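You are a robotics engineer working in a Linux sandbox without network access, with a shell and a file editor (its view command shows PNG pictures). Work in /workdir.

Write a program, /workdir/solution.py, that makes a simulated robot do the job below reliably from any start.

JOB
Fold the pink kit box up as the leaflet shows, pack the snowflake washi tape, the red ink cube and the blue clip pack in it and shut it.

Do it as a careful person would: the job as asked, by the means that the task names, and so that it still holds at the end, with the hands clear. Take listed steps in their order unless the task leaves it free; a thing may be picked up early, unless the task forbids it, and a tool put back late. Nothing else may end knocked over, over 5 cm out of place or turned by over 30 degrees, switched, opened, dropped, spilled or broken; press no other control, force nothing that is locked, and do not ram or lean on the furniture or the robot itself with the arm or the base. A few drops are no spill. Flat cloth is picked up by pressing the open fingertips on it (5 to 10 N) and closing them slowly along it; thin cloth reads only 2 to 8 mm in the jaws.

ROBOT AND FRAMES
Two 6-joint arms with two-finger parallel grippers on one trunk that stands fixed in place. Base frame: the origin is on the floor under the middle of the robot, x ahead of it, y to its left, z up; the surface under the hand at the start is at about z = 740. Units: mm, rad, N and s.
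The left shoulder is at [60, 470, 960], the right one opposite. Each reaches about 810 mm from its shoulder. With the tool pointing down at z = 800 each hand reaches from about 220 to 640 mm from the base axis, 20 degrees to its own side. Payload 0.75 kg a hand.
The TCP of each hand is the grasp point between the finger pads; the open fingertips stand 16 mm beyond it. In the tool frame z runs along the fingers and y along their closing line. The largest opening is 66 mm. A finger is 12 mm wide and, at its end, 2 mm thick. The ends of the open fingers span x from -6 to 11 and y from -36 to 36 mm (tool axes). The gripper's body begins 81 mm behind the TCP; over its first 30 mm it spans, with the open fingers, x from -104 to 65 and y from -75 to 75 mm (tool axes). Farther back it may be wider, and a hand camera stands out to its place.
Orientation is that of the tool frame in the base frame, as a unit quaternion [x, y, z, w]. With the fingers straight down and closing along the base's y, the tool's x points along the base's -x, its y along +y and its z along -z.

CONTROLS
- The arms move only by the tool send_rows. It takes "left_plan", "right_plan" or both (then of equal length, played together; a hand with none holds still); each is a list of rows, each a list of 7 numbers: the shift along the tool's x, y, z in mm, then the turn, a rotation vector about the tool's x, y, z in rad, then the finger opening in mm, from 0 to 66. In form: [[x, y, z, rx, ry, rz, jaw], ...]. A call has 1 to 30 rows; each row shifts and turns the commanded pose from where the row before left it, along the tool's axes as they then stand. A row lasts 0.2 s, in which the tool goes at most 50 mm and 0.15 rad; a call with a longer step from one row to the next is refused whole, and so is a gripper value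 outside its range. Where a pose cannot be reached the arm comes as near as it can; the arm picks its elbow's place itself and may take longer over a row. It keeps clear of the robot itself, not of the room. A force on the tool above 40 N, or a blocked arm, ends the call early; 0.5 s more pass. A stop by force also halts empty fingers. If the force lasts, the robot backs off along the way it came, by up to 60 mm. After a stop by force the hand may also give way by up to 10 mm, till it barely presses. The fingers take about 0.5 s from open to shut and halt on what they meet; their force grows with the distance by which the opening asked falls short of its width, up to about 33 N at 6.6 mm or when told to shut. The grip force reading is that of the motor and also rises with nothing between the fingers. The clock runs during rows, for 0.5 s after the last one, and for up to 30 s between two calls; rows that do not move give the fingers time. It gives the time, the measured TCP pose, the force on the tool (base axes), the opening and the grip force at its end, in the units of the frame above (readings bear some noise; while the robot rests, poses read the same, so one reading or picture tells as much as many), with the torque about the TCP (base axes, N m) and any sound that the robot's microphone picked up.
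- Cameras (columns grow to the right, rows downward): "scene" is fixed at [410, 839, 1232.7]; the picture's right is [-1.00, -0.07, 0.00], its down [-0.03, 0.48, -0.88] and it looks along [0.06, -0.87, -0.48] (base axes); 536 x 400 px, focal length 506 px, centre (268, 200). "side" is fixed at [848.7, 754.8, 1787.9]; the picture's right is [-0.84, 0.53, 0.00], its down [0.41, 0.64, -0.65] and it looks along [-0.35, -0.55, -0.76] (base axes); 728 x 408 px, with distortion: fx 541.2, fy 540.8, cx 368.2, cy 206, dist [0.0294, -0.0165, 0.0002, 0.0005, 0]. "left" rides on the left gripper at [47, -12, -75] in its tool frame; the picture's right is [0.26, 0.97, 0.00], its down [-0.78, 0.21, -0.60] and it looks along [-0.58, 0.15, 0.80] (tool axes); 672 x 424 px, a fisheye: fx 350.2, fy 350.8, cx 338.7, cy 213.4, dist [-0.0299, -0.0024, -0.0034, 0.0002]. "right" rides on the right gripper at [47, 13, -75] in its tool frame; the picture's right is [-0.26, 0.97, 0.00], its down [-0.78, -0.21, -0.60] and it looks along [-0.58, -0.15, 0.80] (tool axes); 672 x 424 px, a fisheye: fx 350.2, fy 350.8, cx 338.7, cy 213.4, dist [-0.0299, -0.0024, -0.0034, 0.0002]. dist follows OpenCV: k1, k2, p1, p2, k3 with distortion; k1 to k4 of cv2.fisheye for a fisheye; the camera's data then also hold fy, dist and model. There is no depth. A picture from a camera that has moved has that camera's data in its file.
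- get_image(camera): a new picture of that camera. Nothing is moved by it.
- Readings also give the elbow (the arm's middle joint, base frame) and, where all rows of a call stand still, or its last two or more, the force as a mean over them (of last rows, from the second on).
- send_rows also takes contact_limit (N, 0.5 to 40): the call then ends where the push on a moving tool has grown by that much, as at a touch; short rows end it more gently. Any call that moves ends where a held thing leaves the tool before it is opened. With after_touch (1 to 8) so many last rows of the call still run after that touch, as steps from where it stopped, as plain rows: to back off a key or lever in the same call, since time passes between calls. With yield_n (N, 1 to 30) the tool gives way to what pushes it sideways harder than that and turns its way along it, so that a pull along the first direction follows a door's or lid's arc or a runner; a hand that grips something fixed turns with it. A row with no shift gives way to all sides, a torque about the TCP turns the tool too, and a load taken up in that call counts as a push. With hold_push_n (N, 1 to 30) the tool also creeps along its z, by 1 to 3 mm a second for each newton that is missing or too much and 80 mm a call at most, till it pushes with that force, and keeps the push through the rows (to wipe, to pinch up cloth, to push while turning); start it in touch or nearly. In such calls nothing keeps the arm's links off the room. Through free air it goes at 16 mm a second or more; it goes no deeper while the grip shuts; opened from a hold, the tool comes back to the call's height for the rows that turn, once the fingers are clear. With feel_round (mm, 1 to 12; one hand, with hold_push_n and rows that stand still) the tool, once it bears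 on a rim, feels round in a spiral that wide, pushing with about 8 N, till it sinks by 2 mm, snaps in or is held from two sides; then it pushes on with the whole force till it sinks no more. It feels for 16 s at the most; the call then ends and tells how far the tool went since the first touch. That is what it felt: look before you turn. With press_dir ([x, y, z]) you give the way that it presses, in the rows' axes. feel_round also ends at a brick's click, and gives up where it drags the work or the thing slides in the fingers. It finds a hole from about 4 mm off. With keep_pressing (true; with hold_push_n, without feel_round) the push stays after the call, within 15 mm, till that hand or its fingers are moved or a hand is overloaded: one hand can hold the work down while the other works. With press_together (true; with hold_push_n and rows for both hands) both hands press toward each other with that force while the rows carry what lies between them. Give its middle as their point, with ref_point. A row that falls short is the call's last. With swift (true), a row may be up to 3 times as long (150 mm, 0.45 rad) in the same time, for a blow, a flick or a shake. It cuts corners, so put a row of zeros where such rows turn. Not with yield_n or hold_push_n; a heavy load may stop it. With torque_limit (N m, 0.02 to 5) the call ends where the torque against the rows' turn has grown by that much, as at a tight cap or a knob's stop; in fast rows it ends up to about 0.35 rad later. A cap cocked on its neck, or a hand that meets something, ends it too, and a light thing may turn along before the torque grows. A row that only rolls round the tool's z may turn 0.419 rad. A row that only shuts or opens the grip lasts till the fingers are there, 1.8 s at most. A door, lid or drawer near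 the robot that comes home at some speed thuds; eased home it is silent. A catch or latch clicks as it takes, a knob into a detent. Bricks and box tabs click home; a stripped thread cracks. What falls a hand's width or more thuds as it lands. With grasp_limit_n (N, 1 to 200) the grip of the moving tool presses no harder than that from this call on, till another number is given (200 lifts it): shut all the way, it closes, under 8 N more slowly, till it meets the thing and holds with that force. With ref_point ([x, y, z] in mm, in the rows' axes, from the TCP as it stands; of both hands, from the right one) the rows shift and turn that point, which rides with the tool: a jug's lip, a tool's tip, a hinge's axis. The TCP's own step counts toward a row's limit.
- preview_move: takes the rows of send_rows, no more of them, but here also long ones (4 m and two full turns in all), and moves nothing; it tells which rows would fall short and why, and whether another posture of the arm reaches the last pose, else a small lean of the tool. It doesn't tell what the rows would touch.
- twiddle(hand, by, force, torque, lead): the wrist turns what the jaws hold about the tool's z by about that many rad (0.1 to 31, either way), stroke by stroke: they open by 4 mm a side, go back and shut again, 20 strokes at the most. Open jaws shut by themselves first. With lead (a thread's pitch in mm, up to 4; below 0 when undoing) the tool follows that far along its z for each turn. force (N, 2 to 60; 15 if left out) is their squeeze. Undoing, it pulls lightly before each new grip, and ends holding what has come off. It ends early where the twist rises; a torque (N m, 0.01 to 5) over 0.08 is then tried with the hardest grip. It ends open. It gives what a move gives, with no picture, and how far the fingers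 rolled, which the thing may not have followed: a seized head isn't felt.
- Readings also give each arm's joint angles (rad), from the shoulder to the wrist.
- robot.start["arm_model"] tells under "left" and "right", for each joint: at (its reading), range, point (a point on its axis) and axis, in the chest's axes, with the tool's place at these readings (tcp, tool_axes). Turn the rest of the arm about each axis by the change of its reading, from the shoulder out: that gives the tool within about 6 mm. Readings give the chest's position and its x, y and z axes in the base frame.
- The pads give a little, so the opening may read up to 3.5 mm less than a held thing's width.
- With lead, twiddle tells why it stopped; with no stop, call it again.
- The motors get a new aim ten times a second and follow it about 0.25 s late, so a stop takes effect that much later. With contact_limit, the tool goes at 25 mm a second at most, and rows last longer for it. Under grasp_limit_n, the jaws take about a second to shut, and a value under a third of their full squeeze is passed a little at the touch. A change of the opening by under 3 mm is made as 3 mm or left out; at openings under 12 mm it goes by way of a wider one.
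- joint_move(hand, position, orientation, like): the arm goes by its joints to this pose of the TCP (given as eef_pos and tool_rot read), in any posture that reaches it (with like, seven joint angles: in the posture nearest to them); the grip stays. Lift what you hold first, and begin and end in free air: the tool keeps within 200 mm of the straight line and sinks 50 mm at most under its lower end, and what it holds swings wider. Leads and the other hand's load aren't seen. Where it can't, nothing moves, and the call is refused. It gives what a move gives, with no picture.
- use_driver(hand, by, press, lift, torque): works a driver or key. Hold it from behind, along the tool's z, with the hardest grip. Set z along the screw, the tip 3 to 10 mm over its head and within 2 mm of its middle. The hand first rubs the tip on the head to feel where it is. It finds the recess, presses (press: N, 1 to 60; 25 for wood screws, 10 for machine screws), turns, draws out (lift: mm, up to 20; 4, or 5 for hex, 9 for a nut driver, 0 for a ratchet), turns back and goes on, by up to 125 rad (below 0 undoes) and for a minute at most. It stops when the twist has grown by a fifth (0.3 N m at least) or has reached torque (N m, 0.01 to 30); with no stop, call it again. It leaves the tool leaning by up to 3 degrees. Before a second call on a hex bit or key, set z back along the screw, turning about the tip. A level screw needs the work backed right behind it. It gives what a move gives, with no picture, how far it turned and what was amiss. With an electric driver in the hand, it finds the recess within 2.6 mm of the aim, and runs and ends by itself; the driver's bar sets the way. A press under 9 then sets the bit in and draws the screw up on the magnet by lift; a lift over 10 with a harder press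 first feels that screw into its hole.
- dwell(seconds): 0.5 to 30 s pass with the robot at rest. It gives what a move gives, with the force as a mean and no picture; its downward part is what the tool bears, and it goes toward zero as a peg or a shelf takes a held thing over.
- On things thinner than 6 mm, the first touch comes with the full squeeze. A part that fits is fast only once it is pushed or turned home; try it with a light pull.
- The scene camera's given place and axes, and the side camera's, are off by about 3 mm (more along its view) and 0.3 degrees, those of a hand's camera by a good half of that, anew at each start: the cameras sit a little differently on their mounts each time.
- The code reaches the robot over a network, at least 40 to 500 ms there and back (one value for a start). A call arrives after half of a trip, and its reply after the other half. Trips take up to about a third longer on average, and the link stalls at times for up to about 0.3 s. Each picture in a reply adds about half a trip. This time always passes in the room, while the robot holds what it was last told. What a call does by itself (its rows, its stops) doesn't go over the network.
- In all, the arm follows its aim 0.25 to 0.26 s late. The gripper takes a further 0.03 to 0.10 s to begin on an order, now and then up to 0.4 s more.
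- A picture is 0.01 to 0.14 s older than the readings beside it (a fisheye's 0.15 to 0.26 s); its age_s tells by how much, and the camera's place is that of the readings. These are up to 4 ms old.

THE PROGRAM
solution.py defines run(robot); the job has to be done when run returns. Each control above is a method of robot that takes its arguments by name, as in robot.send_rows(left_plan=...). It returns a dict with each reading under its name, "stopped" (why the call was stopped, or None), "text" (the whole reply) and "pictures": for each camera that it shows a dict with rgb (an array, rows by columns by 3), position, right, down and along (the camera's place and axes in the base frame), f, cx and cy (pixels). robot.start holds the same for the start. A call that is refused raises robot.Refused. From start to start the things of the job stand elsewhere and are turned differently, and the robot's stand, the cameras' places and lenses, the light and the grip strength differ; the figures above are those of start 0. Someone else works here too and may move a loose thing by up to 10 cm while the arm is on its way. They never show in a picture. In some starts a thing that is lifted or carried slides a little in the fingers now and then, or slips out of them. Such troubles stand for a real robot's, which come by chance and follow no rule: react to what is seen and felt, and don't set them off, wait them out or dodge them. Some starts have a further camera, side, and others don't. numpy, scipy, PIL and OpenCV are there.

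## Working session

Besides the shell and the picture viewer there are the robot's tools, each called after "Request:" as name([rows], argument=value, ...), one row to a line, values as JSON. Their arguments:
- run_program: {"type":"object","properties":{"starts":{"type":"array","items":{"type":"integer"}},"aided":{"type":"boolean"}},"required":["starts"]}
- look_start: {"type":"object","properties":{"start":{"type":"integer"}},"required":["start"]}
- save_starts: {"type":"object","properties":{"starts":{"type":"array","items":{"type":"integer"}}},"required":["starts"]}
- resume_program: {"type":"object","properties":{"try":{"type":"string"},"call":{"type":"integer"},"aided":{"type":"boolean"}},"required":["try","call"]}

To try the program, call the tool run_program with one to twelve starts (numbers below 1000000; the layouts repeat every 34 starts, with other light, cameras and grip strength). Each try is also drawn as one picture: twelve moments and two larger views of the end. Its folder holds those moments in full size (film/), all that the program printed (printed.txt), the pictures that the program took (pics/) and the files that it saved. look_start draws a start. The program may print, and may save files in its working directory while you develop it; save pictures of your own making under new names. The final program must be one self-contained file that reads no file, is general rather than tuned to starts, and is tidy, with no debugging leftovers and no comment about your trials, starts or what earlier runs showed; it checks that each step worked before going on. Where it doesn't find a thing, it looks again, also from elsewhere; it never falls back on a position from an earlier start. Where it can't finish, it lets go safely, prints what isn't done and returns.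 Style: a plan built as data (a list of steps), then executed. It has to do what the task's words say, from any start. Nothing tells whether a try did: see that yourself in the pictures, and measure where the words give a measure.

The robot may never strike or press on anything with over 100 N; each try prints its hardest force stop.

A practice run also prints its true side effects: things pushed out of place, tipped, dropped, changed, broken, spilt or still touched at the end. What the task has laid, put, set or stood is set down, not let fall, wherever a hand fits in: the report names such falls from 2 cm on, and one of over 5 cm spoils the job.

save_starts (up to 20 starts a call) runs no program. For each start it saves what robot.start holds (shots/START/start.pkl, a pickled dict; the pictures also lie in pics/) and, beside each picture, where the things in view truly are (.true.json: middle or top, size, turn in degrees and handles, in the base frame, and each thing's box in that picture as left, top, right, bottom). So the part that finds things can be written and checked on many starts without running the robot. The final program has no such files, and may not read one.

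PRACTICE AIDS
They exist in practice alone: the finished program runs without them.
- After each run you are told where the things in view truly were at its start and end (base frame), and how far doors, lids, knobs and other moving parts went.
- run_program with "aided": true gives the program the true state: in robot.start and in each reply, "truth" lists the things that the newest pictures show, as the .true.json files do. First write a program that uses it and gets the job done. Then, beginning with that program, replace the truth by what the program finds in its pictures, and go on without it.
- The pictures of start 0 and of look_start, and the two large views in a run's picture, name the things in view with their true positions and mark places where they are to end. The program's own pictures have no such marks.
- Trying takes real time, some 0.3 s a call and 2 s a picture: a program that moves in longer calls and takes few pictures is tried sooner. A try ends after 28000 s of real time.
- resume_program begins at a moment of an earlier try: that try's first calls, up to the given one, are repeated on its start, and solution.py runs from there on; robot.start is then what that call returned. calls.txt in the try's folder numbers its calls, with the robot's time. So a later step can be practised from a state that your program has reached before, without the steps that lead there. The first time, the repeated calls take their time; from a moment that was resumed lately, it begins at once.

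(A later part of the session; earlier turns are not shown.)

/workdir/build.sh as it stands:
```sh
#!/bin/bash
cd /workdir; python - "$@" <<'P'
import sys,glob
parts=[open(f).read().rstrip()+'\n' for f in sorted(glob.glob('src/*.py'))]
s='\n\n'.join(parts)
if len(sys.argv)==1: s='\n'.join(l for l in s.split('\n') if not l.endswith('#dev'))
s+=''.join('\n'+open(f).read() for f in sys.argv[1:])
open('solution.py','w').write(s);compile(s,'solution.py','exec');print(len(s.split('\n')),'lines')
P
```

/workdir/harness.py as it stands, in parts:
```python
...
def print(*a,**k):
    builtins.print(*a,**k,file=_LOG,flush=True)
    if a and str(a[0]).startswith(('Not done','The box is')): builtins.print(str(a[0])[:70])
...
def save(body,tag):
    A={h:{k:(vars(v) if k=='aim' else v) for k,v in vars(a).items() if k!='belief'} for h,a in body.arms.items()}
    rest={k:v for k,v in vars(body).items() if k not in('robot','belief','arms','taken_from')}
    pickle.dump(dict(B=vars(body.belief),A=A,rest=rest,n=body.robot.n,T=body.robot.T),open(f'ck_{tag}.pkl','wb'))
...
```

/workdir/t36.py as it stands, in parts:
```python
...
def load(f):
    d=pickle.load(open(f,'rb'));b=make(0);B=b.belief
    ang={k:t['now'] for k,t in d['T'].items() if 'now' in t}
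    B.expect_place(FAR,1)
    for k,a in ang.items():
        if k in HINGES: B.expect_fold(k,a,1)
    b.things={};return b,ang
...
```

```bash
cd /workdir && python - <<'P'
import glob
from PIL import Image,ImageDraw
d='runs/062_start137'
fs=[f for f in sorted(glob.glob(d+'/pics/*.png')) if 440<=int(f.split('/')[-1][:3])<=555]
w,h=(420,265);n=4
W=Image.new('RGB',(w*n,h*((len(fs)+n-1)//n)))
for j,f in enumerate(fs):
    im=Image.open(f).convert('RGB');im.thumbnail((w,h));ImageDraw.Draw(im).text((3,3),f.split('/')[-1],fill=(255,255,0));W.paste(im,((j%n)*w,(j//n)*h))
W.save('v/a.png');print(len(fs))
P
```

```text
20
```

View /workdir/v/a.png

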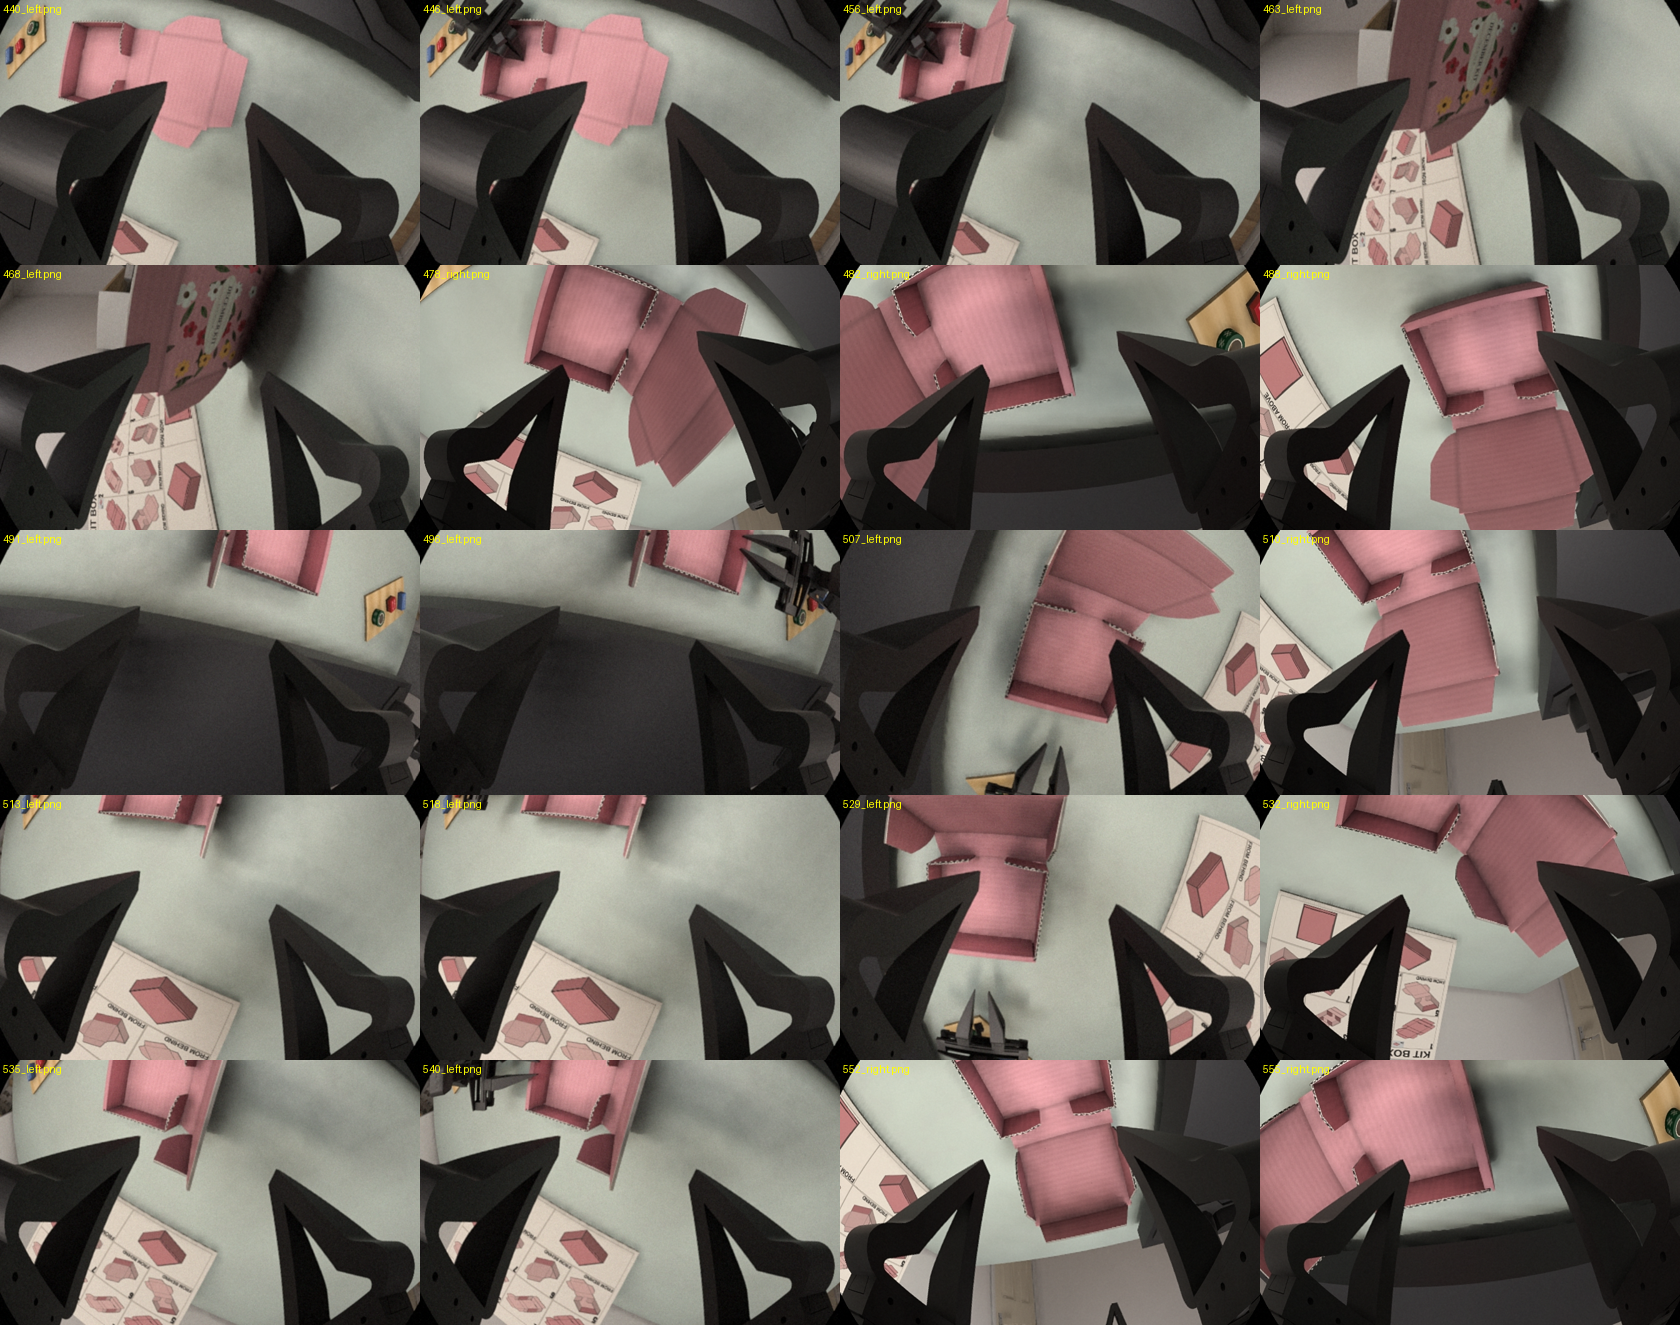

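```bash
cd /workdir && cat x0.py && ./build.sh harness.py x0.py && cat lg.py && grep -h "\-> done" runs/059_start*/log.txt | head -0; for s in 123 124 125 127 128 129 130 131 132 133 134; do echo -n "$s: "; python - <<P
import pickle
o=[]
for k in (17,18,19,20,21,24):
    try:
        d=pickle.load(open('runs/059_start$s/ck_%d.pkl'%k,'rb'));T=d['T'];o.append(f"{k}: {T['back wall']['now']:.0f}+{T['lid']['now']:.0f}")
    except Exception as e: o.append(f'{k}: -')
print('  '.join(o))
P
done
```

```text
def run(robot): drive(robot)
2193 lines
"lg.py RUN START [steps...] : summary or the detail of some steps"
import sys,glob,re
f=sorted(glob.glob(f'/workdir/runs/{sys.argv[1]}*_start{sys.argv[2]}/log.txt'))[-1];L=open(f).read().split('\n');want=set(sys.argv[3:]);cur=None
if not want:
    o=''
    for l in L:
        m=re.match(r'== (\d+) .*call (\d+)',l)
        if m: o+=f' [{m[1]}@{m[2]}]'
        elif l.startswith('While'): o+=' !'+l.split(': ',1)[1][:45]
        elif 'FAIL' in l and 'look' in l: o+=' x'+l.split()[1]+':'+l.split()[4]
        elif l.startswith('   !') and 'click' not in l: o+=' ?'+l[5:60]
        elif l.startswith('== end'): o+='\n'+l
        elif 'go: tight' in l: o+=' tight'+l.split()[-1][:4]
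        elif l.startswith('Traceback'): o+=' TRACEBACK'
    print(sys.argv[2],o)
for l in L:
    m=re.match(r'== (\w+)',l)
    if m: cur=m[1]
    if cur in want: print(l[:165])
123: 17: 42+10  18: 48+29  19: 46+29  20: 46+29  21: 34+27  24: 33+26
124: 17: 42+10  18: 48+30  19: 48+28  20: 46+30  21: 36+27  24: 34+27
125: 17: 42+3  18: 48+30  19: 48+29  20: 49+29  21: 36+29  24: 34+28
127: 17: 42+3  18: 48+30  19: 48+30  20: 48+31  21: 34+30  24: 34+30
128: 17: 40+12  18: 48+30  19: 46+30  20: 46+30  21: 36+28  24: 35+28
129: 17: 38+3  18: 48+30  19: 46+30  20: 46+30  21: 36+27  24: 36+27
130: 17: 42+3  18: 48+32  19: 45+32  20: 46+30  21: 33+30  24: 32+29
131: 17: 42+3  18: 48+30  19: 48+27  20: 49+27  21: 34+28  24: 32+28
132: 17: 41+11  18: 48+29  19: 46+30  20: 48+29  21: 36+28  24: 35+28
133: 17: 44+2  18: 48+31  19: 48+30  20: 48+31  21: 34+30  24: 32+29
134: 17: 42+3  18: 48+30  19: 49+28  20: 49+28  21: 36+28  24: 35+28
```

Request:
run_program(starts=[137], aided=true)

```text
start 137: the program ran to its end; ended at 1323 s after 626 calls; force stops 0; side effects: none; picture: runs/063_start137/film.png
truly, at the start (base frame, mm): pink kit box middle [335.0, 33.0, 741.0], turned -111.0 degrees; snowflake washi tape middle [296.0, -212.0, 757.0], turned 57.0 degrees; pink kit box inside top [337.0, 32.0, 743.0], turned -111.0 degrees; red ink cube middle [353.0, -267.0, 757.0], turned -135.0 degrees; blue clip pack middle [390.0, -336.0, 757.0], turned -149.0 degrees; pink kit box right side middle [300.0, -61.0, 741.0], turned to -0.0 degrees (shut 90.0, open 0.0); pink kit box right front ear middle [213.0, -28.0, 741.0], turned to -0.0 degrees (shut 90.0, open 0.0); pink kit box front wall middle [251.0, 65.0, 741.0], turned to -0.0 degrees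 (shut 90.0, open 0.0); goods board middle [347.0, -272.0, 744.0], turned -143.0 degrees; pink kit box wall top middle [226.0, 75.0, 741.0], turned to -0.0 degrees (shut 90.0, open 0.0); pink kit box inner wall middle [201.0, 84.0, 741.0], turned to 0.0 degrees (shut 90.0, open 0.0); pink kit box right back ear middle [383.0, -93.0, 741.0], turned to 0.0 degrees (shut 90.0, open 0.0); pink kit box back wall middle [420.0, 0.0, 741.0], turned to -0.0 degrees (shut 90.0, open 0.0); pink kit box left side middle [371.0, 126.0, 741.0], turned to -0.0 degrees (shut 90.0, open 0.0); pink kit box left front ear middle [285.0, 159.0, 741.0], turned to -0.0 degrees (shut 90.0, open 0.0); pink kit box left back ear middle [455.0, 94.0, 741.0], turned to 0.0 degrees (shut 90.0, open 0.0)
truly, at the end (base frame, mm): pink kit box middle [340.0, 54.0, 741.0], turned 1.0 degrees; snowflake washi tape middle [318.0, 83.0, 752.0], turned 58.0 degrees; pink kit box inside top [340.0, 56.0, 743.0], turned 1.0 degrees; red ink cube middle [315.0, 28.0, 752.0], turned 179.0 degrees; blue clip pack middle [368.0, 53.0, 752.0], turned -179.0 degrees; goods board middle [344.0, -268.0, 744.0], turned -143.0 degrees; pink kit box back wall middle [339.0, 122.0, 765.0], turned to 87.2 degrees (shut 90.0, open 0.0); pink kit box left back ear middle [289.0, 117.0, 765.0], turned to 89.4 degrees (shut 90.0, open 0.0); pink kit box right back ear middle [390.0, 118.0, 765.0], turned to 89.4 degrees (shut 90.0, open 0.0); pink kit box lid middle [340.0, 61.0, 790.0], turned to 91.6 degrees (shut 90.0, open 0.0); pink kit box left lid wing middle [268.0, 57.0, 772.0], turned to 90.3 degrees (shut 90.0, open 0.0); pink kit box left side middle [263.0, 53.0, 765.0], turned to 89.4 degrees (shut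 90.0, open 0.0); pink kit box right lid wing middle [412.0, 59.0, 772.0], turned to 90.9 degrees (shut 90.0, open 0.0); pink kit box right side middle [417.0, 55.0, 765.0], turned to 89.4 degrees (shut 90.0, open 0.0)
truly, parts that move: pink kit box right side turns from 90 (shut) to 0 (open) degrees: -0 at the start, -0.2 to 137.4 on the way, 89.4 at the end; pink kit box right front ear turns from 90 (shut) to 0 (open) degrees: -0 at the start, -6.1 to 145.4 on the way, 89.6 at the end; pink kit box front wall turns from 90 (shut) to 0 (open) degrees: -0 at the start, -2.4 to 91.2 on the way, 89.4 at the end; pink kit box wall top turns from 90 (shut) to 0 (open) degrees: -0 at the start, -0.8 to 97.3 on the way, 90.8 at the end; pink kit box inner wall turns from 90 (shut) to 0 (open) degrees: 0 at the start, -0.4 to 109.8 on the way, 88.3 at the end; pink kit box right back ear turns from 90 (shut) to 0 (open) degrees: 0 at the start, -6 to 145.4 on the way, 89.4 at the end; pink kit box back wall turns from 90 (shut) to 0 (open) degrees: -0 at the start, -2.1 to 90.6 on the way, 87.2 at the end; pink kit box left side turns from 90 (shut) to 0 (open) degrees: -0 at the start, -0 to 142.4 on the way, 89.4 at the end
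The box is folded, packed and shut.
```

```bash
cd /workdir && python lg.py 063 137 17 18 19 20 21 24 | cut -c1-170
```

```text
== 17 fold the back wall up: call 420 t 882 real 1137
   plan 16 left ('back wall', 1, 0)
   look 423 left ok 45/68 s1 [-2.2  3.7  1. ] wt=89/80 iw=90/99 bw=50/42 lid=0/10
427 press_dow:1128 r 349,23,5 rfe=91 wt=85 iw=94 lfe=91 |@-2,-43,50 e -2,1,-0 F -5,-6,18 o19.9
   look 428 left ok 46/68 s1 [-2.   3.8  0.7] bw=50/42 lid=0/10
430 swing_lid:1639 l 349,24,5 fw=91 wt=90 iw=90 rbe=89 bw=79 lbe=89 lid=13 |@-3,86,66 e -3,-1,-0 F -2,3,1 o56.0
431 swing_lid:1639 l 349,24,5 rbe=90 bw=91 lbe=90 lid=40 |@-1,56,55 e -1,3,-2 F -2,6,2 o56.0
432 swing_lid:1639 l 349,24,5 lid=56 |@-1,50,54 e -1,3,-2 F 0,2,-0 o55.6
434 leave_lid:1654 l 350,24,5 rbe=86 lbe=86 lid=30 |@0,202,121 e 0,0,-1 F 1,-1,-2 o56.0
   look 438 right ok 146/163 s4 [-0.   0.2  0.9] 
438 -> done 350,25,5 rfe=90 fw=89 bw=48 lfe=90
== 18 fold the left lid wing: call 438 t 929 real 1178
   look 441 right ok 88/93 s1 [-1.  -0.1  1.3] 
443 carry_tra:1302 r 350,26,5 iw=91 |@1,-62,32 e 1,1,0 F 2,-0,6 o8.4
444 carry_tra:1304 r 337,61,1  |@-13,-25,31 e 0,-0,-0 F -2,-5,1 o8.4
   look 447 right ok 194/209 s0 [-0.6  1.7  0.5] 
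   plan 26 left ('left lid wing', 1, 30)
   look 450 left ok 115/132 s1 [-0.6  2.   0.7] 
454 press_dow:1128 r 337,61,1 fw=91 iw=89 |@-1,-45,50 e -1,-0,-0 F -4,-6,19 o20.3
   look 455 left ok 94/107 s1 [0.4 2.  0.8] 
457 turn_roun:1512 l 337,62,1 llw=0 |@-104,122,127 e -0,1,-0 F -1,0,0 o1.8
459 turn_roun:1514 l 337,63,2 llw=155 lid=31 flap=-9 |@-41,109,130 e 1,-0,-0 F 3,-3,-2 o1.8
461 turn_roun:1517 l 337,63,2 llw=95 lid=30 flap=0 |@-69,89,137 e -0,-1,1 F 1,-4,-1 o1.8
   look 465 left ok 270/306 s2 [-0.3  0.1  0.1] 
   look 468 right ok 146/164 s1 [0.4 0.6 0.3] 
468 -> done 337,63,2 fw=89 bw=46 llw=91
== 19 fold the right lid wing: call 468 t 1005 real 1287
   plan 26 left ('right lid wing', -1, 30)
   look 471 left ok 74/88 s1 [-0.7 -0.5 -0.3] 
475 press_dow:1128 r 337,63,2 fw=91 |@-2,-43,50 e -2,1,-0 F -2,-5,17 o19.9
   look 476 left ok 74/88 s0 [-1.  -0.2 -0.2] 
478 turn_roun:1512 l 337,63,2  |@104,122,128 e -0,-2,2 F 5,-1,-0 o1.8
480 turn_roun:1514 l 337,64,2 rlw=156 flap=-15 |@45,116,129 e 3,4,-0 F 3,-2,-0 o2.1
482 turn_roun:1517 l 337,64,2 rlw=96 lid=32 flap=0 |@70,95,135 e 1,1,1 F -2,4,1 o1.8
   look 486 left ok 182/193 s2 [-0.5 -0.2  0.3] 
   look 489 right ok 128/141 s1 [-0.4  0.3  0.3] 
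489 -> done 337,64,2 fw=89 bw=44 rlw=92 lid=30
== 20 fold the lid flap: call 489 t 1060 real 1376
   plan 30 left ('lid flap', 1, 0)
   look 492 left ok 167/169 s1 [-0.8 -0.2  0.2] 
496 press_dow:1128 r 337,64,2 fw=91 wt=91 |@-0,-44,52 e -0,1,1 F -3,-7,19 o19.9
   look 497 left ok 162/167 s1 [-0.6 -0.2  0.2] 
499 fold_flap:1557 l 337,64,2 rs=89 ls=89 flap=3 |@-1,141,166 e -1,1,-2 F 0,-0,1 o1.8
500 fold_flap:1559 l 337,64,2 iw=88 lid=27 flap=100 |@-1,193,104 e -1,-2,-0 F -2,2,1 o1.8
502 fold_flap:1563 l 337,65,2 flap=56 |@-0,134,159 e -0,-0,-1 F -1,3,0 o39.9
   look 508 right ok 187/190 s4 [ 0.  -0.9  0. ] 
508 -> done 337,65,2 fw=89 rbe=85 bw=33
== 21 pack the washi tape: call 508 t 1106 real 1436
   look 511 right ok 82/96 s0 [-0.2 -0.   0.2] 
513 carry_tra:1302 r 336,65,2 iw=90 lbe=85 |@-1,-63,31 e -1,-0,-0 F -1,-4,3 o8.4
514 carry_tra:1304 r 354,17,2 bw=32 |@14,-112,32 e -1,2,0 F 1,2,8 o8.4
   look 517 right ok 124/128 s0 [-0.9  0.4  0. ] 
   spot 519 right board ok 0.73 [ -2.    2.2 180.2] [348, -338, 744]
   spot 519 right washi tape ok 0.46 [ -3.    2.2 -57. ] [298, -278, 757]
   spot 519 right ink cube FAIL 0.17 [ 355.  -330.8    0.8] [355, -332, 757]
   spot 519 right clip pack ok 0.78 [ -3.    2.2 270.5] [392, -402, 757]
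   plan 19 [ 3.1 66.  -1.   0. ]
   spot 521 right washi tape ok 0.71 [ -2.   -0.8 -57. ] [298, -278, 757]
524 pick:1923 r 354,17,2  |@-68,-293,13 e -1,1,-1 F 2,1,6 o40.9
525 pick:1924 r 354,17,2  |@-68,-292,69 e -1,2,-1 F -0,-1,-2 o40.9
526 pack:1963 r 354,17,2  |@-24,26,69 e -4,-1,-1 F -3,-7,0 o40.9
   look 527 right ok 42/47 s1 [-0.2  2.4  0.3] 
528 lower:1935 r 354,17,2  |@-23,27,24 e -3,-0,0 F 0,1,2 o40.9
529 lower:1936 r 354,17,2  |@-22,27,8 e -2,-0,-1 F 0,0,0 o40.9
530 let_go:1940 r 354,17,2  |@-24,25,4 e -4,-2,-5 F 0,-2,1 o49.3
531 let_go:1942 r 354,17,2  |@-22,27,71 e -2,0,1 F -0,0,-2 o49.3
   spot 533 right washi tape ok 0.69 [ -0.3   0.5 -59. ] [331, 44, 752]
533 -> done 354,17,2 
== 24 shut the lid: call 569 t 1211 real 1562
   look 571 right ok 75/85 s2 [-0.4  0.8  0.5] 
573 carry_tra:1302 r 353,18,2 wt=90 iw=91 |@-0,-63,31 e -1,-0,-1 F 1,2,4 o8.4
574 carry_tra:1304 r 339,58,1  |@-14,-23,31 e -1,-1,-1 F -2,-4,1 o8.4
   look 577 right ok 249/271 s1 [0.1 1.6 0.4] 
   plan 11 left ('back wall', 1, 0)
   look 580 left ok 46/51 s0 [0.4 0.  0.3] 
584 press_dow:1128 r 339,58,1 iw=89 |@-1,-44,51 e -1,1,-0 F -2,-2,16 o20.3
   look 585 left ok 44/51 s0 [0.3 0.  0.3] 
587 swing_lid:1639 l 339,58,1 fw=91 wt=91 iw=88 rbe=88 bw=75 lbe=88 lid=43 |@-2,73,65 e -2,-3,1 F -2,1,2 o55.6
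588 swing_lid:1639 l 339,58,1 bw=86 lid=53 |@-1,52,57 e -1,-1,0 F -2,2,3 o55.6
589 swing_lid:1639 l 339,58,1 rbe=90 bw=90 lbe=90 lid=58 |@-1,48,56 e -1,1,-1 F -1,3,-1 o55.3
592 tuck_flap:1669 l 340,55,1 fw=89 lid=60 |@-1,46,55 e -1,-0,0 F 0,2,-1 o55.6
594 tuck_flap:1673 r 340,55,1 bw=88 lid=64 flap=113 |@1,-50,71 e 1,-1,-1 F -1,-5,2 o0.0
595 tuck_flap:1676 l 340,55,1 bw=89 lid=66 flap=116 |@-2,42,55 e -2,-3,3 F -2,4,2 o55.3
596 tuck_flap:1676 l 340,55,1 bw=90 lid=70 flap=121 |@-2,40,52 e -2,-4,3 F -3,3,5 o55.6
597 tuck_flap:1676 l 340,55,1 lid=75 flap=115 |@-2,40,50 e -2,-3,4 F -2,4,5 o55.6
598 tuck_flap:1678 l 340,55,1 bw=87 lid=82 flap=93 |@-1,41,47 e -1,-2,1 F -2,2,3 o55.6
599 tuck_flap:1679 r 340,55,1  |@2,-87,95 e 2,0,-2 F 3,2,-3 o0.0
600 tuck_flap:1680 l 340,55,1 lid=87 flap=91 |@-2,41,42 e -2,-2,1 F -2,1,3 o55.6
601 lower_lid:1690 l 340,55,1 lid=91 flap=88 |@-2,41,39 e -2,-2,1 F -1,1,3 o55.6
602 shut_lid:1699 r 340,55,1  |@-1,-31,62 e -1,1,1 F -2,-2,1 o19.6
603 shut_lid:1700 r 340,55,1  |@-0,-30,57 e -0,2,1 F -1,-2,3 o19.6
   look 611 right ok 218/237 s4 [-0.   0.9 -0.2] flap=64/88
611 -> done 340,54,1 
```

```bash
cd /workdir && sed -n 478,503p runs/062_start137/calls.txt && cat > solution.py <<'P'
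def run(robot):
    def show(r, tag):
        print(tag, r.get('t'), {t['name'][13:]: round(t['now']) for t in r.get('truth', []) if 'now' in t}, [(t['centre'], t.get('yaw'), t.get('tilt')) for t in r.get('truth', []) if t['name'] == 'pink kit box'])
        print(r['left_eef_pos'], r['left_tool_rot'], r['left_opening'], r['left_wrist_force'])
    show(robot.start, 'start')
    for c in ('scene', 'side', 'left'):
        show(robot.get_image(camera=c), c)
P
```

```text
478 1036.5 s send_rows
479 1042.2 s send_rows
480 1042.3 s get_image
481 1047.2 s send_rows
482 1049.2 s send_rows
483 1049.3 s get_image
484 1055.8 s send_rows
485 1057.0 s send_rows
486 1058.8 s send_rows
487 1059.6 s send_rows
488 1059.7 s get_image
489 1061.5 s send_rows
490 1063.0 s send_rows
491 1066.6 s send_rows
492 1072.2 s dwell
493 1076.8 s send_rows
494 1078.0 s send_rows
495 1080.2 s send_rows
496 1081.4 s send_rows
497 1083.7 s send_rows
498 1087.3 s send_rows
499 1087.4 s get_image
500 1088.7 s send_rows
501 1092.3 s send_rows
502 1092.4 s get_image
503 1094.8 s send_rows
```

Request:
resume_program(try="062_start137", call=492, aided=true)

```text
start 137: the program crashed; ended at 1072 s after 1 calls; force stops 0; side effects: kb board was pushed out of place; kit box flap is still touched; kit box roll is still touched; picture: runs/064_start137/film.png
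truly, at the start (base frame, mm): pink kit box middle [335.0, 33.0, 741.0], turned -111.0 degrees; snowflake washi tape middle [296.0, -212.0, 757.0], turned 57.0 degrees; pink kit box inside top [337.0, 32.0, 743.0], turned -111.0 degrees; red ink cube middle [353.0, -267.0, 757.0], turned -135.0 degrees; blue clip pack middle [390.0, -336.0, 757.0], turned -149.0 degrees; pink kit box right side middle [300.0, -61.0, 741.0], turned to -0.0 degrees (shut 90.0, open 0.0); pink kit box right front ear middle [213.0, -28.0, 741.0], turned to -0.0 degrees (shut 90.0, open 0.0); pink kit box front wall middle [251.0, 65.0, 741.0], turned to -0.0 degrees (shut 90.0, open 0.0); goods board middle [347.0, -272.0, 744.0], turned -143.0 degrees; pink kit box wall top middle [226.0, 75.0, 741.0], turned to -0.0 degrees (shut 90.0, open 0.0); pink kit box inner wall middle [201.0, 84.0, 741.0], turned to 0.0 degrees (shut 90.0, open 0.0); pink kit box right back ear middle [383.0, -93.0, 741.0], turned to 0.0 degrees (shut 90.0, open 0.0); pink kit box back wall middle [420.0, 0.0, 741.0], turned to -0.0 degrees (shut 90.0, open 0.0); pink kit box left side middle [371.0, 126.0, 741.0], turned to -0.0 degrees (shut 90.0, open 0.0); pink kit box left front ear middle [285.0, 159.0, 741.0], turned to -0.0 degrees (shut 90.0, open 0.0); pink kit box left back ear middle [455.0, 94.0, 741.0], turned to 0.0 degrees (shut 90.0, open 0.0)
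truly, at the end (base frame, mm): pink kit box middle [336.0, 61.0, 741.0], turned 3.0 degrees; snowflake washi tape middle [298.0, -278.0, 757.0], turned 57.0 degrees; pink kit box inside top [336.0, 63.0, 743.0], turned 3.0 degrees; red ink cube middle [355.0, -331.0, 757.0], turned -135.0 degrees; blue clip pack middle [392.0, -402.0, 757.0], turned -149.0 degrees; pink kit box lid flap middle [327.0, 254.0, 841.0], turned to 101.9 degrees (shut 90.0, open 0.0); pink kit box wall top middle [339.0, -1.0, 788.0], turned to 90.0 degrees (shut 90.0, open 0.0); pink kit box inner wall middle [339.0, 2.0, 765.0], turned to 89.1 degrees (shut 90.0, open 0.0); pink kit box front wall middle [340.0, -5.0, 765.0], turned to 90.6 degrees (shut 90.0, open 0.0); pink kit box left front ear middle [292.0, -4.0, 765.0], turned to 90.1 degrees (shut 90.0, open 0.0); pink kit box right front ear middle [387.0, 0.0, 765.0], turned to 90.1 degrees (shut 90.0, open 0.0); pink kit box lid middle [329.0, 221.0, 791.0], turned to 26.6 degrees (shut 90.0, open 0.0); pink kit box right lid wing middle [400.0, 216.0, 806.0], turned to 91.7 degrees (shut 90.0, open 0.0); pink kit box left lid wing middle [255.0, 209.0, 806.0], turned to 83.6 degrees (shut 90.0, open 0.0); pink kit box left side middle [260.0, 57.0, 765.0], turned to 89.3 degrees (shut 90.0, open 0.0); pink kit box right side middle [413.0, 65.0, 765.0], turned to 89.3 degrees (shut 90.0, open 0.0)
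truly, parts that move: pink kit box right side turns from 90 (shut) to 0 (open) degrees: -0 at the start, -0.3 to 138.5 on the way, 89.3 at the end; pink kit box right front ear turns from 90 (shut) to 0 (open) degrees: -0 at the start, -8.2 to 145.5 on the way, 90.1 at the end; pink kit box front wall turns from 90 (shut) to 0 (open) degrees: -0 at the start, -4.6 to 91.2 on the way, 90.6 at the end; pink kit box wall top turns from 90 (shut) to 0 (open) degrees: -0 at the start, -1 to 93.9 on the way, 90 at the end; pink kit box inner wall turns from 90 (shut) to 0 (open) degrees: 0 at the start, -0.5 to 111 on the way, 89.1 at the end; pink kit box right back ear turns from 90 (shut) to 0 (open) degrees: 0 at the start, -8.2 to 145.3 on the way, 85.1 at the end; pink kit box back wall turns from 90 (shut) to 0 (open) degrees: -0 at the start, -3.8 to 90.6 on the way, 39.5 at the end; pink kit box left side turns from 90 (shut) to 0 (open) degrees: -0 at the start, -0 to 143.2 on the way, 89.3 at the end
start 1072.2 {'lid flap': 102, 'wall top': 90, 'inner wall': 89, 'front wall': 91, 'left front ear': 90, 'right front ear': 90, 'lid': 27, 'right lid wing': 92, 'left lid wing': 84, 'left side': 89, 'right side': 89} [([336.0, 61.0, 741.0], 3.0, 0)]
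[335.7, 239.7, 852.6] [-0.013, 0.894, 0.447, 0.025] 1.8 [-1.6, 3.0, 1.6]
scene None {'lid flap': 102, 'wall top': 90, 'inner wall': 89, 'front wall': 91, 'left front ear': 90, 'right front ear': 90, 'lid': 27, 'right lid wing': 92, 'left lid wing': 84, 'left side': 89, 'right side': 89} [([336.0, 61.0, 741.0], 3.0, 0)]
Traceback (most recent call last):
  File "solution.py", line 7, in run
    show(robot.get_image(camera=c), c)
    ~~~~^^^^^^^^^^^^^^^^^^^^^^^^^^^^^^
  File "solution.py", line 4, in show
    print(r['left_eef_pos'], r['left_tool_rot'], r['left_opening'], r['left_wrist_force'])
          ~^^^^^^^^^^^^^^^^
KeyError: 'left_eef_pos'
```

```bash
cd /workdir && ./build.sh && cat src/d_move.py src/e_room.py
```

```text
2091 lines
# ---------------------------------------------------------------- Moving the arms

ROW_TIME = 0.2
STIFFNESS = np.array([75.0, 270, 260, 52, 120, 24])
# How far each joint rests behind its command: by its load, by friction, by friction that grows with the load, and else.
LAG = np.array([[0, 48, 36, 50, 50, 0], [4.5, 2.5, 3, 2, 2.5, 4.5], [0, 22, 17, 15, 15, 0], [0] * 6]).T / 1000
LAG_DOUBT = np.array([[0, 15, 20, 60, 60, 0], [2, 2, 2, 1.5, 1.5, 2], [0, 8, 8, 0, 0, 0], [2] * 6]).T / 1000


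class Trouble(Exception):
    """A step did not go as planned."""


@dataclass
class Way:
    """A pose of the point between the fingertips, the opening asked, and a push that the hand makes at a point."""
    p: np.ndarray
    R: np.ndarray
    jaw: float = WIDE
    push: np.ndarray = field(default_factory=lambda: np.zeros(3))
    lever: np.ndarray = field(default_factory=lambda: np.zeros(3))

    def moved(self, shift, **changes):
        return replace(self, **{"p": self.p + shift, "push": np.zeros(3), **changes})

    def toward(self, other, share):
        mix = lambda a, b: a + (b - a) * share
        return Way(mix(self.p, other.p), self.R @ turn(rotvec(self.R.T @ other.R) * share), mix(self.jaw, other.jaw),
                   mix(self.push, other.push), mix(self.lever, other.lever))


def strain(hand, ways):
    """How far a run of poses goes beyond the joints' comfortable ranges (below 0 if it stays within them)."""
    q = np.array([inverse(hand, way.p, way.R) for way in ways])
    jumps = abs(np.diff(q, axis=0)).max(initial=0) - 2.5
    return max((JOINT_LOW - q).max(), (q - JOINT_HIGH).max(), jumps)


def swing(hand, start, end, ease):
    """Ways one row apart along a straight line of the joints, if asked easing off at its end."""
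    a, b = inverse(hand, start.p, start.R), inverse(hand, end.p, end.R)
    poses = [forward(hand, q) for q in np.linspace(a, b, 13)]
    n = int(np.ceil(12 * max(max(np.linalg.norm(p1 - p0) / 40, np.linalg.norm(rotvec(R0.T @ R1)) / 0.135)
                             for (p0, R0), (p1, R1) in zip(poses, poses[1:])) - 0.01))
    shares = np.r_[np.arange(1, n), n - 0.4, n - 0.1, n] / n if ease and n else np.arange(1, n + 1) / n
    return [Way(*forward(hand, a + (b - a) * share), end.jaw) for share in shares] or [end] * ease


class Arm:
    """Turns poses into rows, allowing for the joints' offsets, sag, friction and give."""

    def __init__(self, hand, belief, reply):
        self.hand, self.belief = hand, belief
        self.lag = LAG.copy()
        self.lag_doubt = np.array([np.diag(d ** 2) for d in LAG_DOUBT])
        self.sense = np.zeros(6)
        self.read(reply)
        self.aim = Way(*self.pose)
        self.lose_command(keep_aim=False)

    def read(self, reply):
        self.q = np.delete(reply[f"{self.hand}_joint angles"], 2)
        self.force = np.array(reply[f"{self.hand}_wrist_force"])
        self.opening = reply[f"{self.hand}_opening"]

    def lose_command(self, keep_aim):
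        """After a stop the command is where the tool then was; unless it leans on something it has sagged since."""
        sag = 0.5 * (self.aim.push[2] > -10)
        if not keep_aim:
            self.q_aim, self.aim = self.q.copy(), Way(*self.pose, float(np.clip(self.opening, 0, WIDE)))
        self.assume_command(self.q + sag * self.lag[:, 0] * self.lag_terms()[:, 0], "guessed")

    def assume_command(self, q, how):
        """Takes note of the commanded pose, and of how it is known: guessed, reckoned or exact."""
        p, R = forward(self.hand, q)
        self.command, self.q_command, self.known = (p - R @ TIPS, R), q, how

    @property
    def offsets(self):
        return self.belief.x[OFFSETS[self.hand]]

    @property
    def pose(self):
        return forward(self.hand, self.q + self.offsets)

    def lag_terms(self):
        p, R = forward(self.hand, self.q_aim)
        load = jacobian(self.hand, self.q_aim, p - 166 * R[:, 2])[2] / 1000
        return np.c_[load, self.sense, self.sense * abs(load), np.ones(6)]

    def give(self, way, q):
        return jacobian(self.hand, q, way.p + way.lever)[:3].T @ way.push / 1000 / STIFFNESS

    def rows_to(self, way):
        q = inverse(self.hand, way.p, way.R)
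        give = self.give(way, q)
        change = q - self.offsets - self.q_aim + 0.3 * (give - self.give(self.aim, q))
        self.sense = np.clip(self.sense + change / 0.002, -1, 1)
        self.aim, self.q_aim = way, q - self.offsets
        self.q_command = self.q_aim + (self.lag * self.lag_terms()).sum(1) + give
        p, R = forward(self.hand, self.q_command)
        (p0, R0), self.command = self.command, (p - R @ TIPS, R)
        shift, spin = self.command[0] - p0, rotvec(R0.T @ R)
        n = int(max(np.linalg.norm(shift) / 48, np.linalg.norm(spin) / 0.147)) + 1
        jaw = float(np.clip(way.jaw, 0, WIDE))
        return [[*((R0 @ turn(spin * i / n)).T @ shift / n).tolist(), *(spin / n).tolist(), jaw] for i in range(n)]

    def landing(self, way):
        """Ways that bring the hand onto a surface with every joint moving the way that it will have to push."""
        q = inverse(self.hand, way.p, way.R)
        give = self.give(way, q)
        back = give * 4 / np.linalg.norm(jacobian(self.hand, q, way.p)[:3] @ give)
        return [Way(*forward(self.hand, q - back * k), way.jaw) for k in (1, 0.5, 0)] + [way]

    def line(self, ways, speed):
        """Ways one row apart along straight lines through the given ones."""
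        steps, last = [], self.aim
        for way in ways:
            n = 1 + int(max(np.linalg.norm(way.p - last.p) / (speed * ROW_TIME),
                            np.linalg.norm(rotvec(last.R.T @ way.R)) / min(0.13, speed * ROW_TIME / 110),
                            np.linalg.norm(way.push - last.push) / 4.5, abs(way.jaw - last.jaw) / 23))
            steps += [last.toward(way, (i + 1) / n) for i in range(n)]
            last = way
        return steps

    def learn(self):
        """Learns from how far the joints have come to rest off their command in free air."""
        expected = self.q + (self.lag * self.lag_terms()).sum(1)
        misses = self.q_command - expected
        (p0, R0), (p1, R1) = forward(self.hand, expected), forward(self.hand, self.q_command)
        if self.known == "guessed" or np.linalg.norm(p1 - p0) > 15 or np.linalg.norm(rotvec(R0.T @ R1)) > 0.05:
            print('   re-anchor', self.known, misses * 1000, p1 - p0)  #dev
            return self.assume_command(expected, "reckoned")
        for j, (terms, miss) in enumerate(zip(self.lag_terms(), misses)):
            if abs(self.sense[j]) > 0.9 and abs(misses).max() < 0.035:
                P = self.lag_doubt[j] + np.diag([0, 0, 0, 0.001 ** 2])
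                gain = P @ terms / (terms @ P @ terms + 0.002 ** 2 + (miss / 4) ** 2)
                self.lag[j] += gain * miss
                self.lag_doubt[j] = P - np.outer(gain, terms @ P)


class Body:
    """The robot: both arms, and what their cameras have shown."""

    def __init__(self, robot):
        self.robot, start = robot, robot.start
        mounts = {}
        for hand in HANDS:
            eye, axes = View(hand, start["pictures"][hand]).given
            R = Rotation.from_quat(start[f"{hand}_tool_rot"]).as_matrix()
            mounts[hand] = R.T @ (eye - start[f"{hand}_eef_pos"]) - TIPS, R.T @ axes
        self.belief = Belief(mounts)
        self.arms = {hand: Arm(hand, self.belief, start) for hand in HANDS}
        self.fixed_cameras = [camera for camera in start["pictures"] if camera not in HANDS]
        self.mount_known = {hand: self.belief.measure_mount(View(hand, start["pictures"][hand]), arm.opening)
                            for hand, arm in self.arms.items()}
        self.taken_from = None

    def take(self, reply):
        for arm in self.arms.values():
            arm.read(reply)

    def play(self, steps, free=False, **options):
        """Sends one or both hands through ways that are one row apart; a hand with none keeps its aim. Card that
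        leaves the fingers does not end the move, but a good that does so does."""
        count, rows = max(map(len, steps.values())), []
        ways = {hand: steps.get(hand, [arm.aim]) for hand, arm in self.arms.items()}
        ways = {hand: own + own[-1:] * (count - len(own)) for hand, own in ways.items()}
        for i in range(count):
            parts = {hand: arm.rows_to(ways[hand][i]) for hand, arm in self.arms.items()}
            for k in range(max(map(len, parts.values()))):
                rows.append((i, {hand: part[k] if k < len(part) else [0.0] * 6 + part[-1][6:]
                                 for hand, part in parts.items()}))
        for first in range(0, len(rows), 30):
            call = rows[first:first + 30]
            plans = {f"{hand}_plan": [row[hand] for _, row in call] for hand in HANDS}
            reply = self.robot.send_rows(**plans, **options)
            self.take(reply)
            if reply["stopped"]:
                slip = re.search(r"row (\d+).*held thing left", reply["stopped"])
                go_on = bool(slip) and self.taken_from is None
                for arm in self.arms.values():
                    arm.lose_command(keep_aim=go_on)
                if slip:
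                    self.taken_from = None
                if not go_on:
                    raise Trouble(f"the move was stopped: {reply['stopped']}")
                done = call[min(int(slip[1]), len(call)) - 1][0]
                return self.play({hand: rest[min(done + 1, count - 1):] for hand, rest in ways.items()}, **options)
            for hand in re.findall(r"(left|right) hand out of reach", reply["text"]):
                self.arms[hand].known = "guessed"
        for hand in steps if free else ():
            self.arms[hand].learn()

    def move(self, hand, *ways, speed=120, **options):
        self.play({hand: self.arms[hand].line(ways, speed)}, **options)

    def jump(self, hand, way):
        """Goes by the robot's own joint move, which also makes the commanded pose known."""
        arm = self.arms[hand]
        q = inverse(hand, way.p, way.R) - arm.offsets
        p, R = forward(hand, q)
        self.take(self.robot.joint_move(hand=hand, position=(p - R @ TIPS).tolist(), like=np.insert(q, 2, 0).tolist(),
                                        orientation=Rotation.from_matrix(R).as_quat().tolist()))
        arm.assume_command(q, "exact")
        arm.lag[:, 3] = 0
        arm.q_aim, arm.aim, arm.sense = q, replace(way, jaw=arm.aim.jaw), np.zeros(6)

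    def wait(self, seconds):
        self.take(self.robot.dwell(seconds=seconds))

    def picture(self, camera):
        view = View(camera, self.robot.get_image(camera=camera)["pictures"][camera])
        if camera in HANDS and not self.mount_known[camera] and self.arms[camera].opening > 55:
            self.mount_known[camera] = self.belief.measure_mount(view, self.arms[camera].opening)
        self.belief.aim(view)
        return view

    def look(self, camera, guesses=({},)):
        return self.belief.update(self.picture(camera), guesses)
# ---------------------------------------------------------------- Keeping clear

DOWN = tool_axes(-UP, np.array([0.0, 1.0, 0.0]))
PARKED = {"left": Way(np.array([300.0, 400.0, 990.0]), DOWN), "right": Way(np.array([300.0, -400.0, 990.0]), DOWN)}
OTHER = {"left": "right", "right": "left"}
NOTHING = np.zeros((0, 3))
STAND_EDGE, STAND_TOP, TABLE_EDGE, FAR_EDGE, BOARD_LINE = 188.0, 838.0, 240.0, 570.0, -180.0

# The gripper's rail, wrist and camera brackets: from and to along x, half their width, from and to behind the tips.
HAND_BLOCKS = np.array([(-30, 18, 75, 97, 121), (-40, 32, 36, 97, 250),
                        (-108, -30, 22, 91, 156), (20, 55, 22, 80, 105)])
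BLOCK_POINTS = np.array([(x, y, -d) for low, high, half, near, far in HAND_BLOCKS
                         for x in np.linspace(low, high, 3) for y in np.linspace(-half, half, 2 + half // 15)
                         for d in np.linspace(near, far, 2 + (far - near) // 40)])
FINGER_POINTS = np.array([(x, y, -d) for d in (0, 15, 30, 48, 75) for y in (0, min(27, 1.5 + 0.51 * d))
                          for x in (max(-33, -5 - 0.54 * d), min(24, 5 + 0.37 * d))])


def hand_points(way):
    finger = FINGER_POINTS + [0, way.jaw / 2, 0]
    return np.vstack([BLOCK_POINTS, finger, finger * [1, -1, 1]]) @ way.R.T + way.p


def hand_distance(way, points):
    """How near the gripper comes to some points; below 0 if one lies inside it."""
    x, y, z = ((points - way.p) @ way.R).T
    depth, y = -z, abs(y)
    back = y - way.jaw / 2
    parts = [[z, -back, 0.89 * (back - 1.5 - 0.51 * depth), back - 27, depth - 100,
              0.94 * (x - 5 - 0.37 * depth), 0.88 * (-x - 5 - 0.54 * depth), x - 24, -x - 33]]
    parts += [[low - x, x - high, y - half, near - depth, depth - far] for low, high, half, near, far in HAND_BLOCKS]
    return min(np.max(part, 0).min(initial=99) for part in parts)


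def face_points(outline):
    """Points spread over a panel's face."""
    a = np.array(outline, float)
    ticks = [np.arange(low + 6, high, 12) for low, high in zip(a.min(0), a.max(0))]
    grid = np.stack(np.meshgrid(*ticks), -1).reshape(-1, 2)
    inside = [cv2.pointPolygonTest(a.astype(np.float32), tuple(p), False) > 0 for p in grid]
    return np.insert(grid[inside], 2, 0, 1)


CARD_POINTS = {name: np.vstack([EDGE_POINT[EDGE_PANEL == i], face_points(PANELS[name][3])])
               for i, name in enumerate(PANELS)}


def card_points(frames, but=()):
    """Points of the card, leaving out some panels and all that hangs on them."""
    return np.concatenate([CARD_POINTS[name] @ R.T + t for name, (R, t) in frames.items()
                           if not set(but) & set(lineage(name))])


def raised_card(frames, but=()):
    points = card_points(frames, but)
    return points[points[:, 2] > TABLE + 12]


def room(hand, ways, card, others=(), slack=0.0):
    """The least room, in mm to spare, that a hand has along some poses: to the joints' limits with some slack,
    the table, the robot's stand, the leaflet's easel, points of card and the other hand in some poses."""
    spare = min(30.0, 100 * (slack - strain(hand, ways)))
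    if spare < 0:
        return spare - 100
    theirs = np.concatenate([hand_points(way) for way in others] or [NOTHING])
    for way in ways:
        points = hand_points(way)
        x, z = points[:, 0], points[:, 2]
        spare = min(spare, z[:len(BLOCK_POINTS)].min() - TABLE - 12,
                    np.maximum(x - STAND_EDGE, z - STAND_TOP).min() - 4, (FAR_EDGE + 0.45 * (z - TABLE) - x).min(),
                    2 * hand_distance(way, card) - 6, hand_distance(way, theirs) - 12)
    return spare


def passage(hand, steps, card, others):
    """The least room on a route; away from its ends, and between its steps too, the card gets a wider berth."""
    out = lambda way: min(np.linalg.norm(way.p - end.p) for end in (steps[0], steps[-1]))
    slack = max(0.0, strain(hand, steps[:1]) + 0.04)
    spare = room(hand, [step for step in steps if out(step) > 15] or steps[-1:], card, others, slack)
    for a, b in zip(steps, steps[1:]):
        if spare > -20 and hand_distance(a, card) < 60:
            between = [a.toward(b, share) for share in (0.25, 0.5, 0.75, 1)]
            spare = min([spare] + [hand_distance(way, card) - min(11, out(way) / 6 - 3) for way in between])
    return spare


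def climb(hand, way, height):
    """Ways that bring a hand to a height: first straight up, then by the shoulder, which is never out of reach."""
    up = way.moved(UP * max(0.0, TABLE + min(height, 110) - way.p[2]))
    q = inverse(hand, up.p, up.R)
    q[1] -= max(0.0, TABLE + height - up.p[2]) / np.linalg.norm((up.p - SHOULDER[hand])[:2])
    return [up, Way(*forward(hand, q), way.jaw)]


def leaning(azimuth, lean, roll):
    """The tool pointing down, leant toward a side and turned about itself; all in degrees."""
    return turn(np.radians(lean) * np.array([-sin(azimuth), cos(azimuth), 0])) @ rz(np.radians(roll)) @ DOWN


def attitudes(leans, step=30):
    return [(lean, leaning(azimuth, lean, roll)) for lean in leans for azimuth in range(0, 360 if lean else 1, step)
            for roll in range(0, 360, step)]


def touching(point, R, push):
    """Shut fingertips that press on a level surface."""
    return Way(point + UP * (5 * abs(R[2, 0]) + 1.5 * abs(R[2, 1])), R, 0.0, np.asarray(push, float))
```

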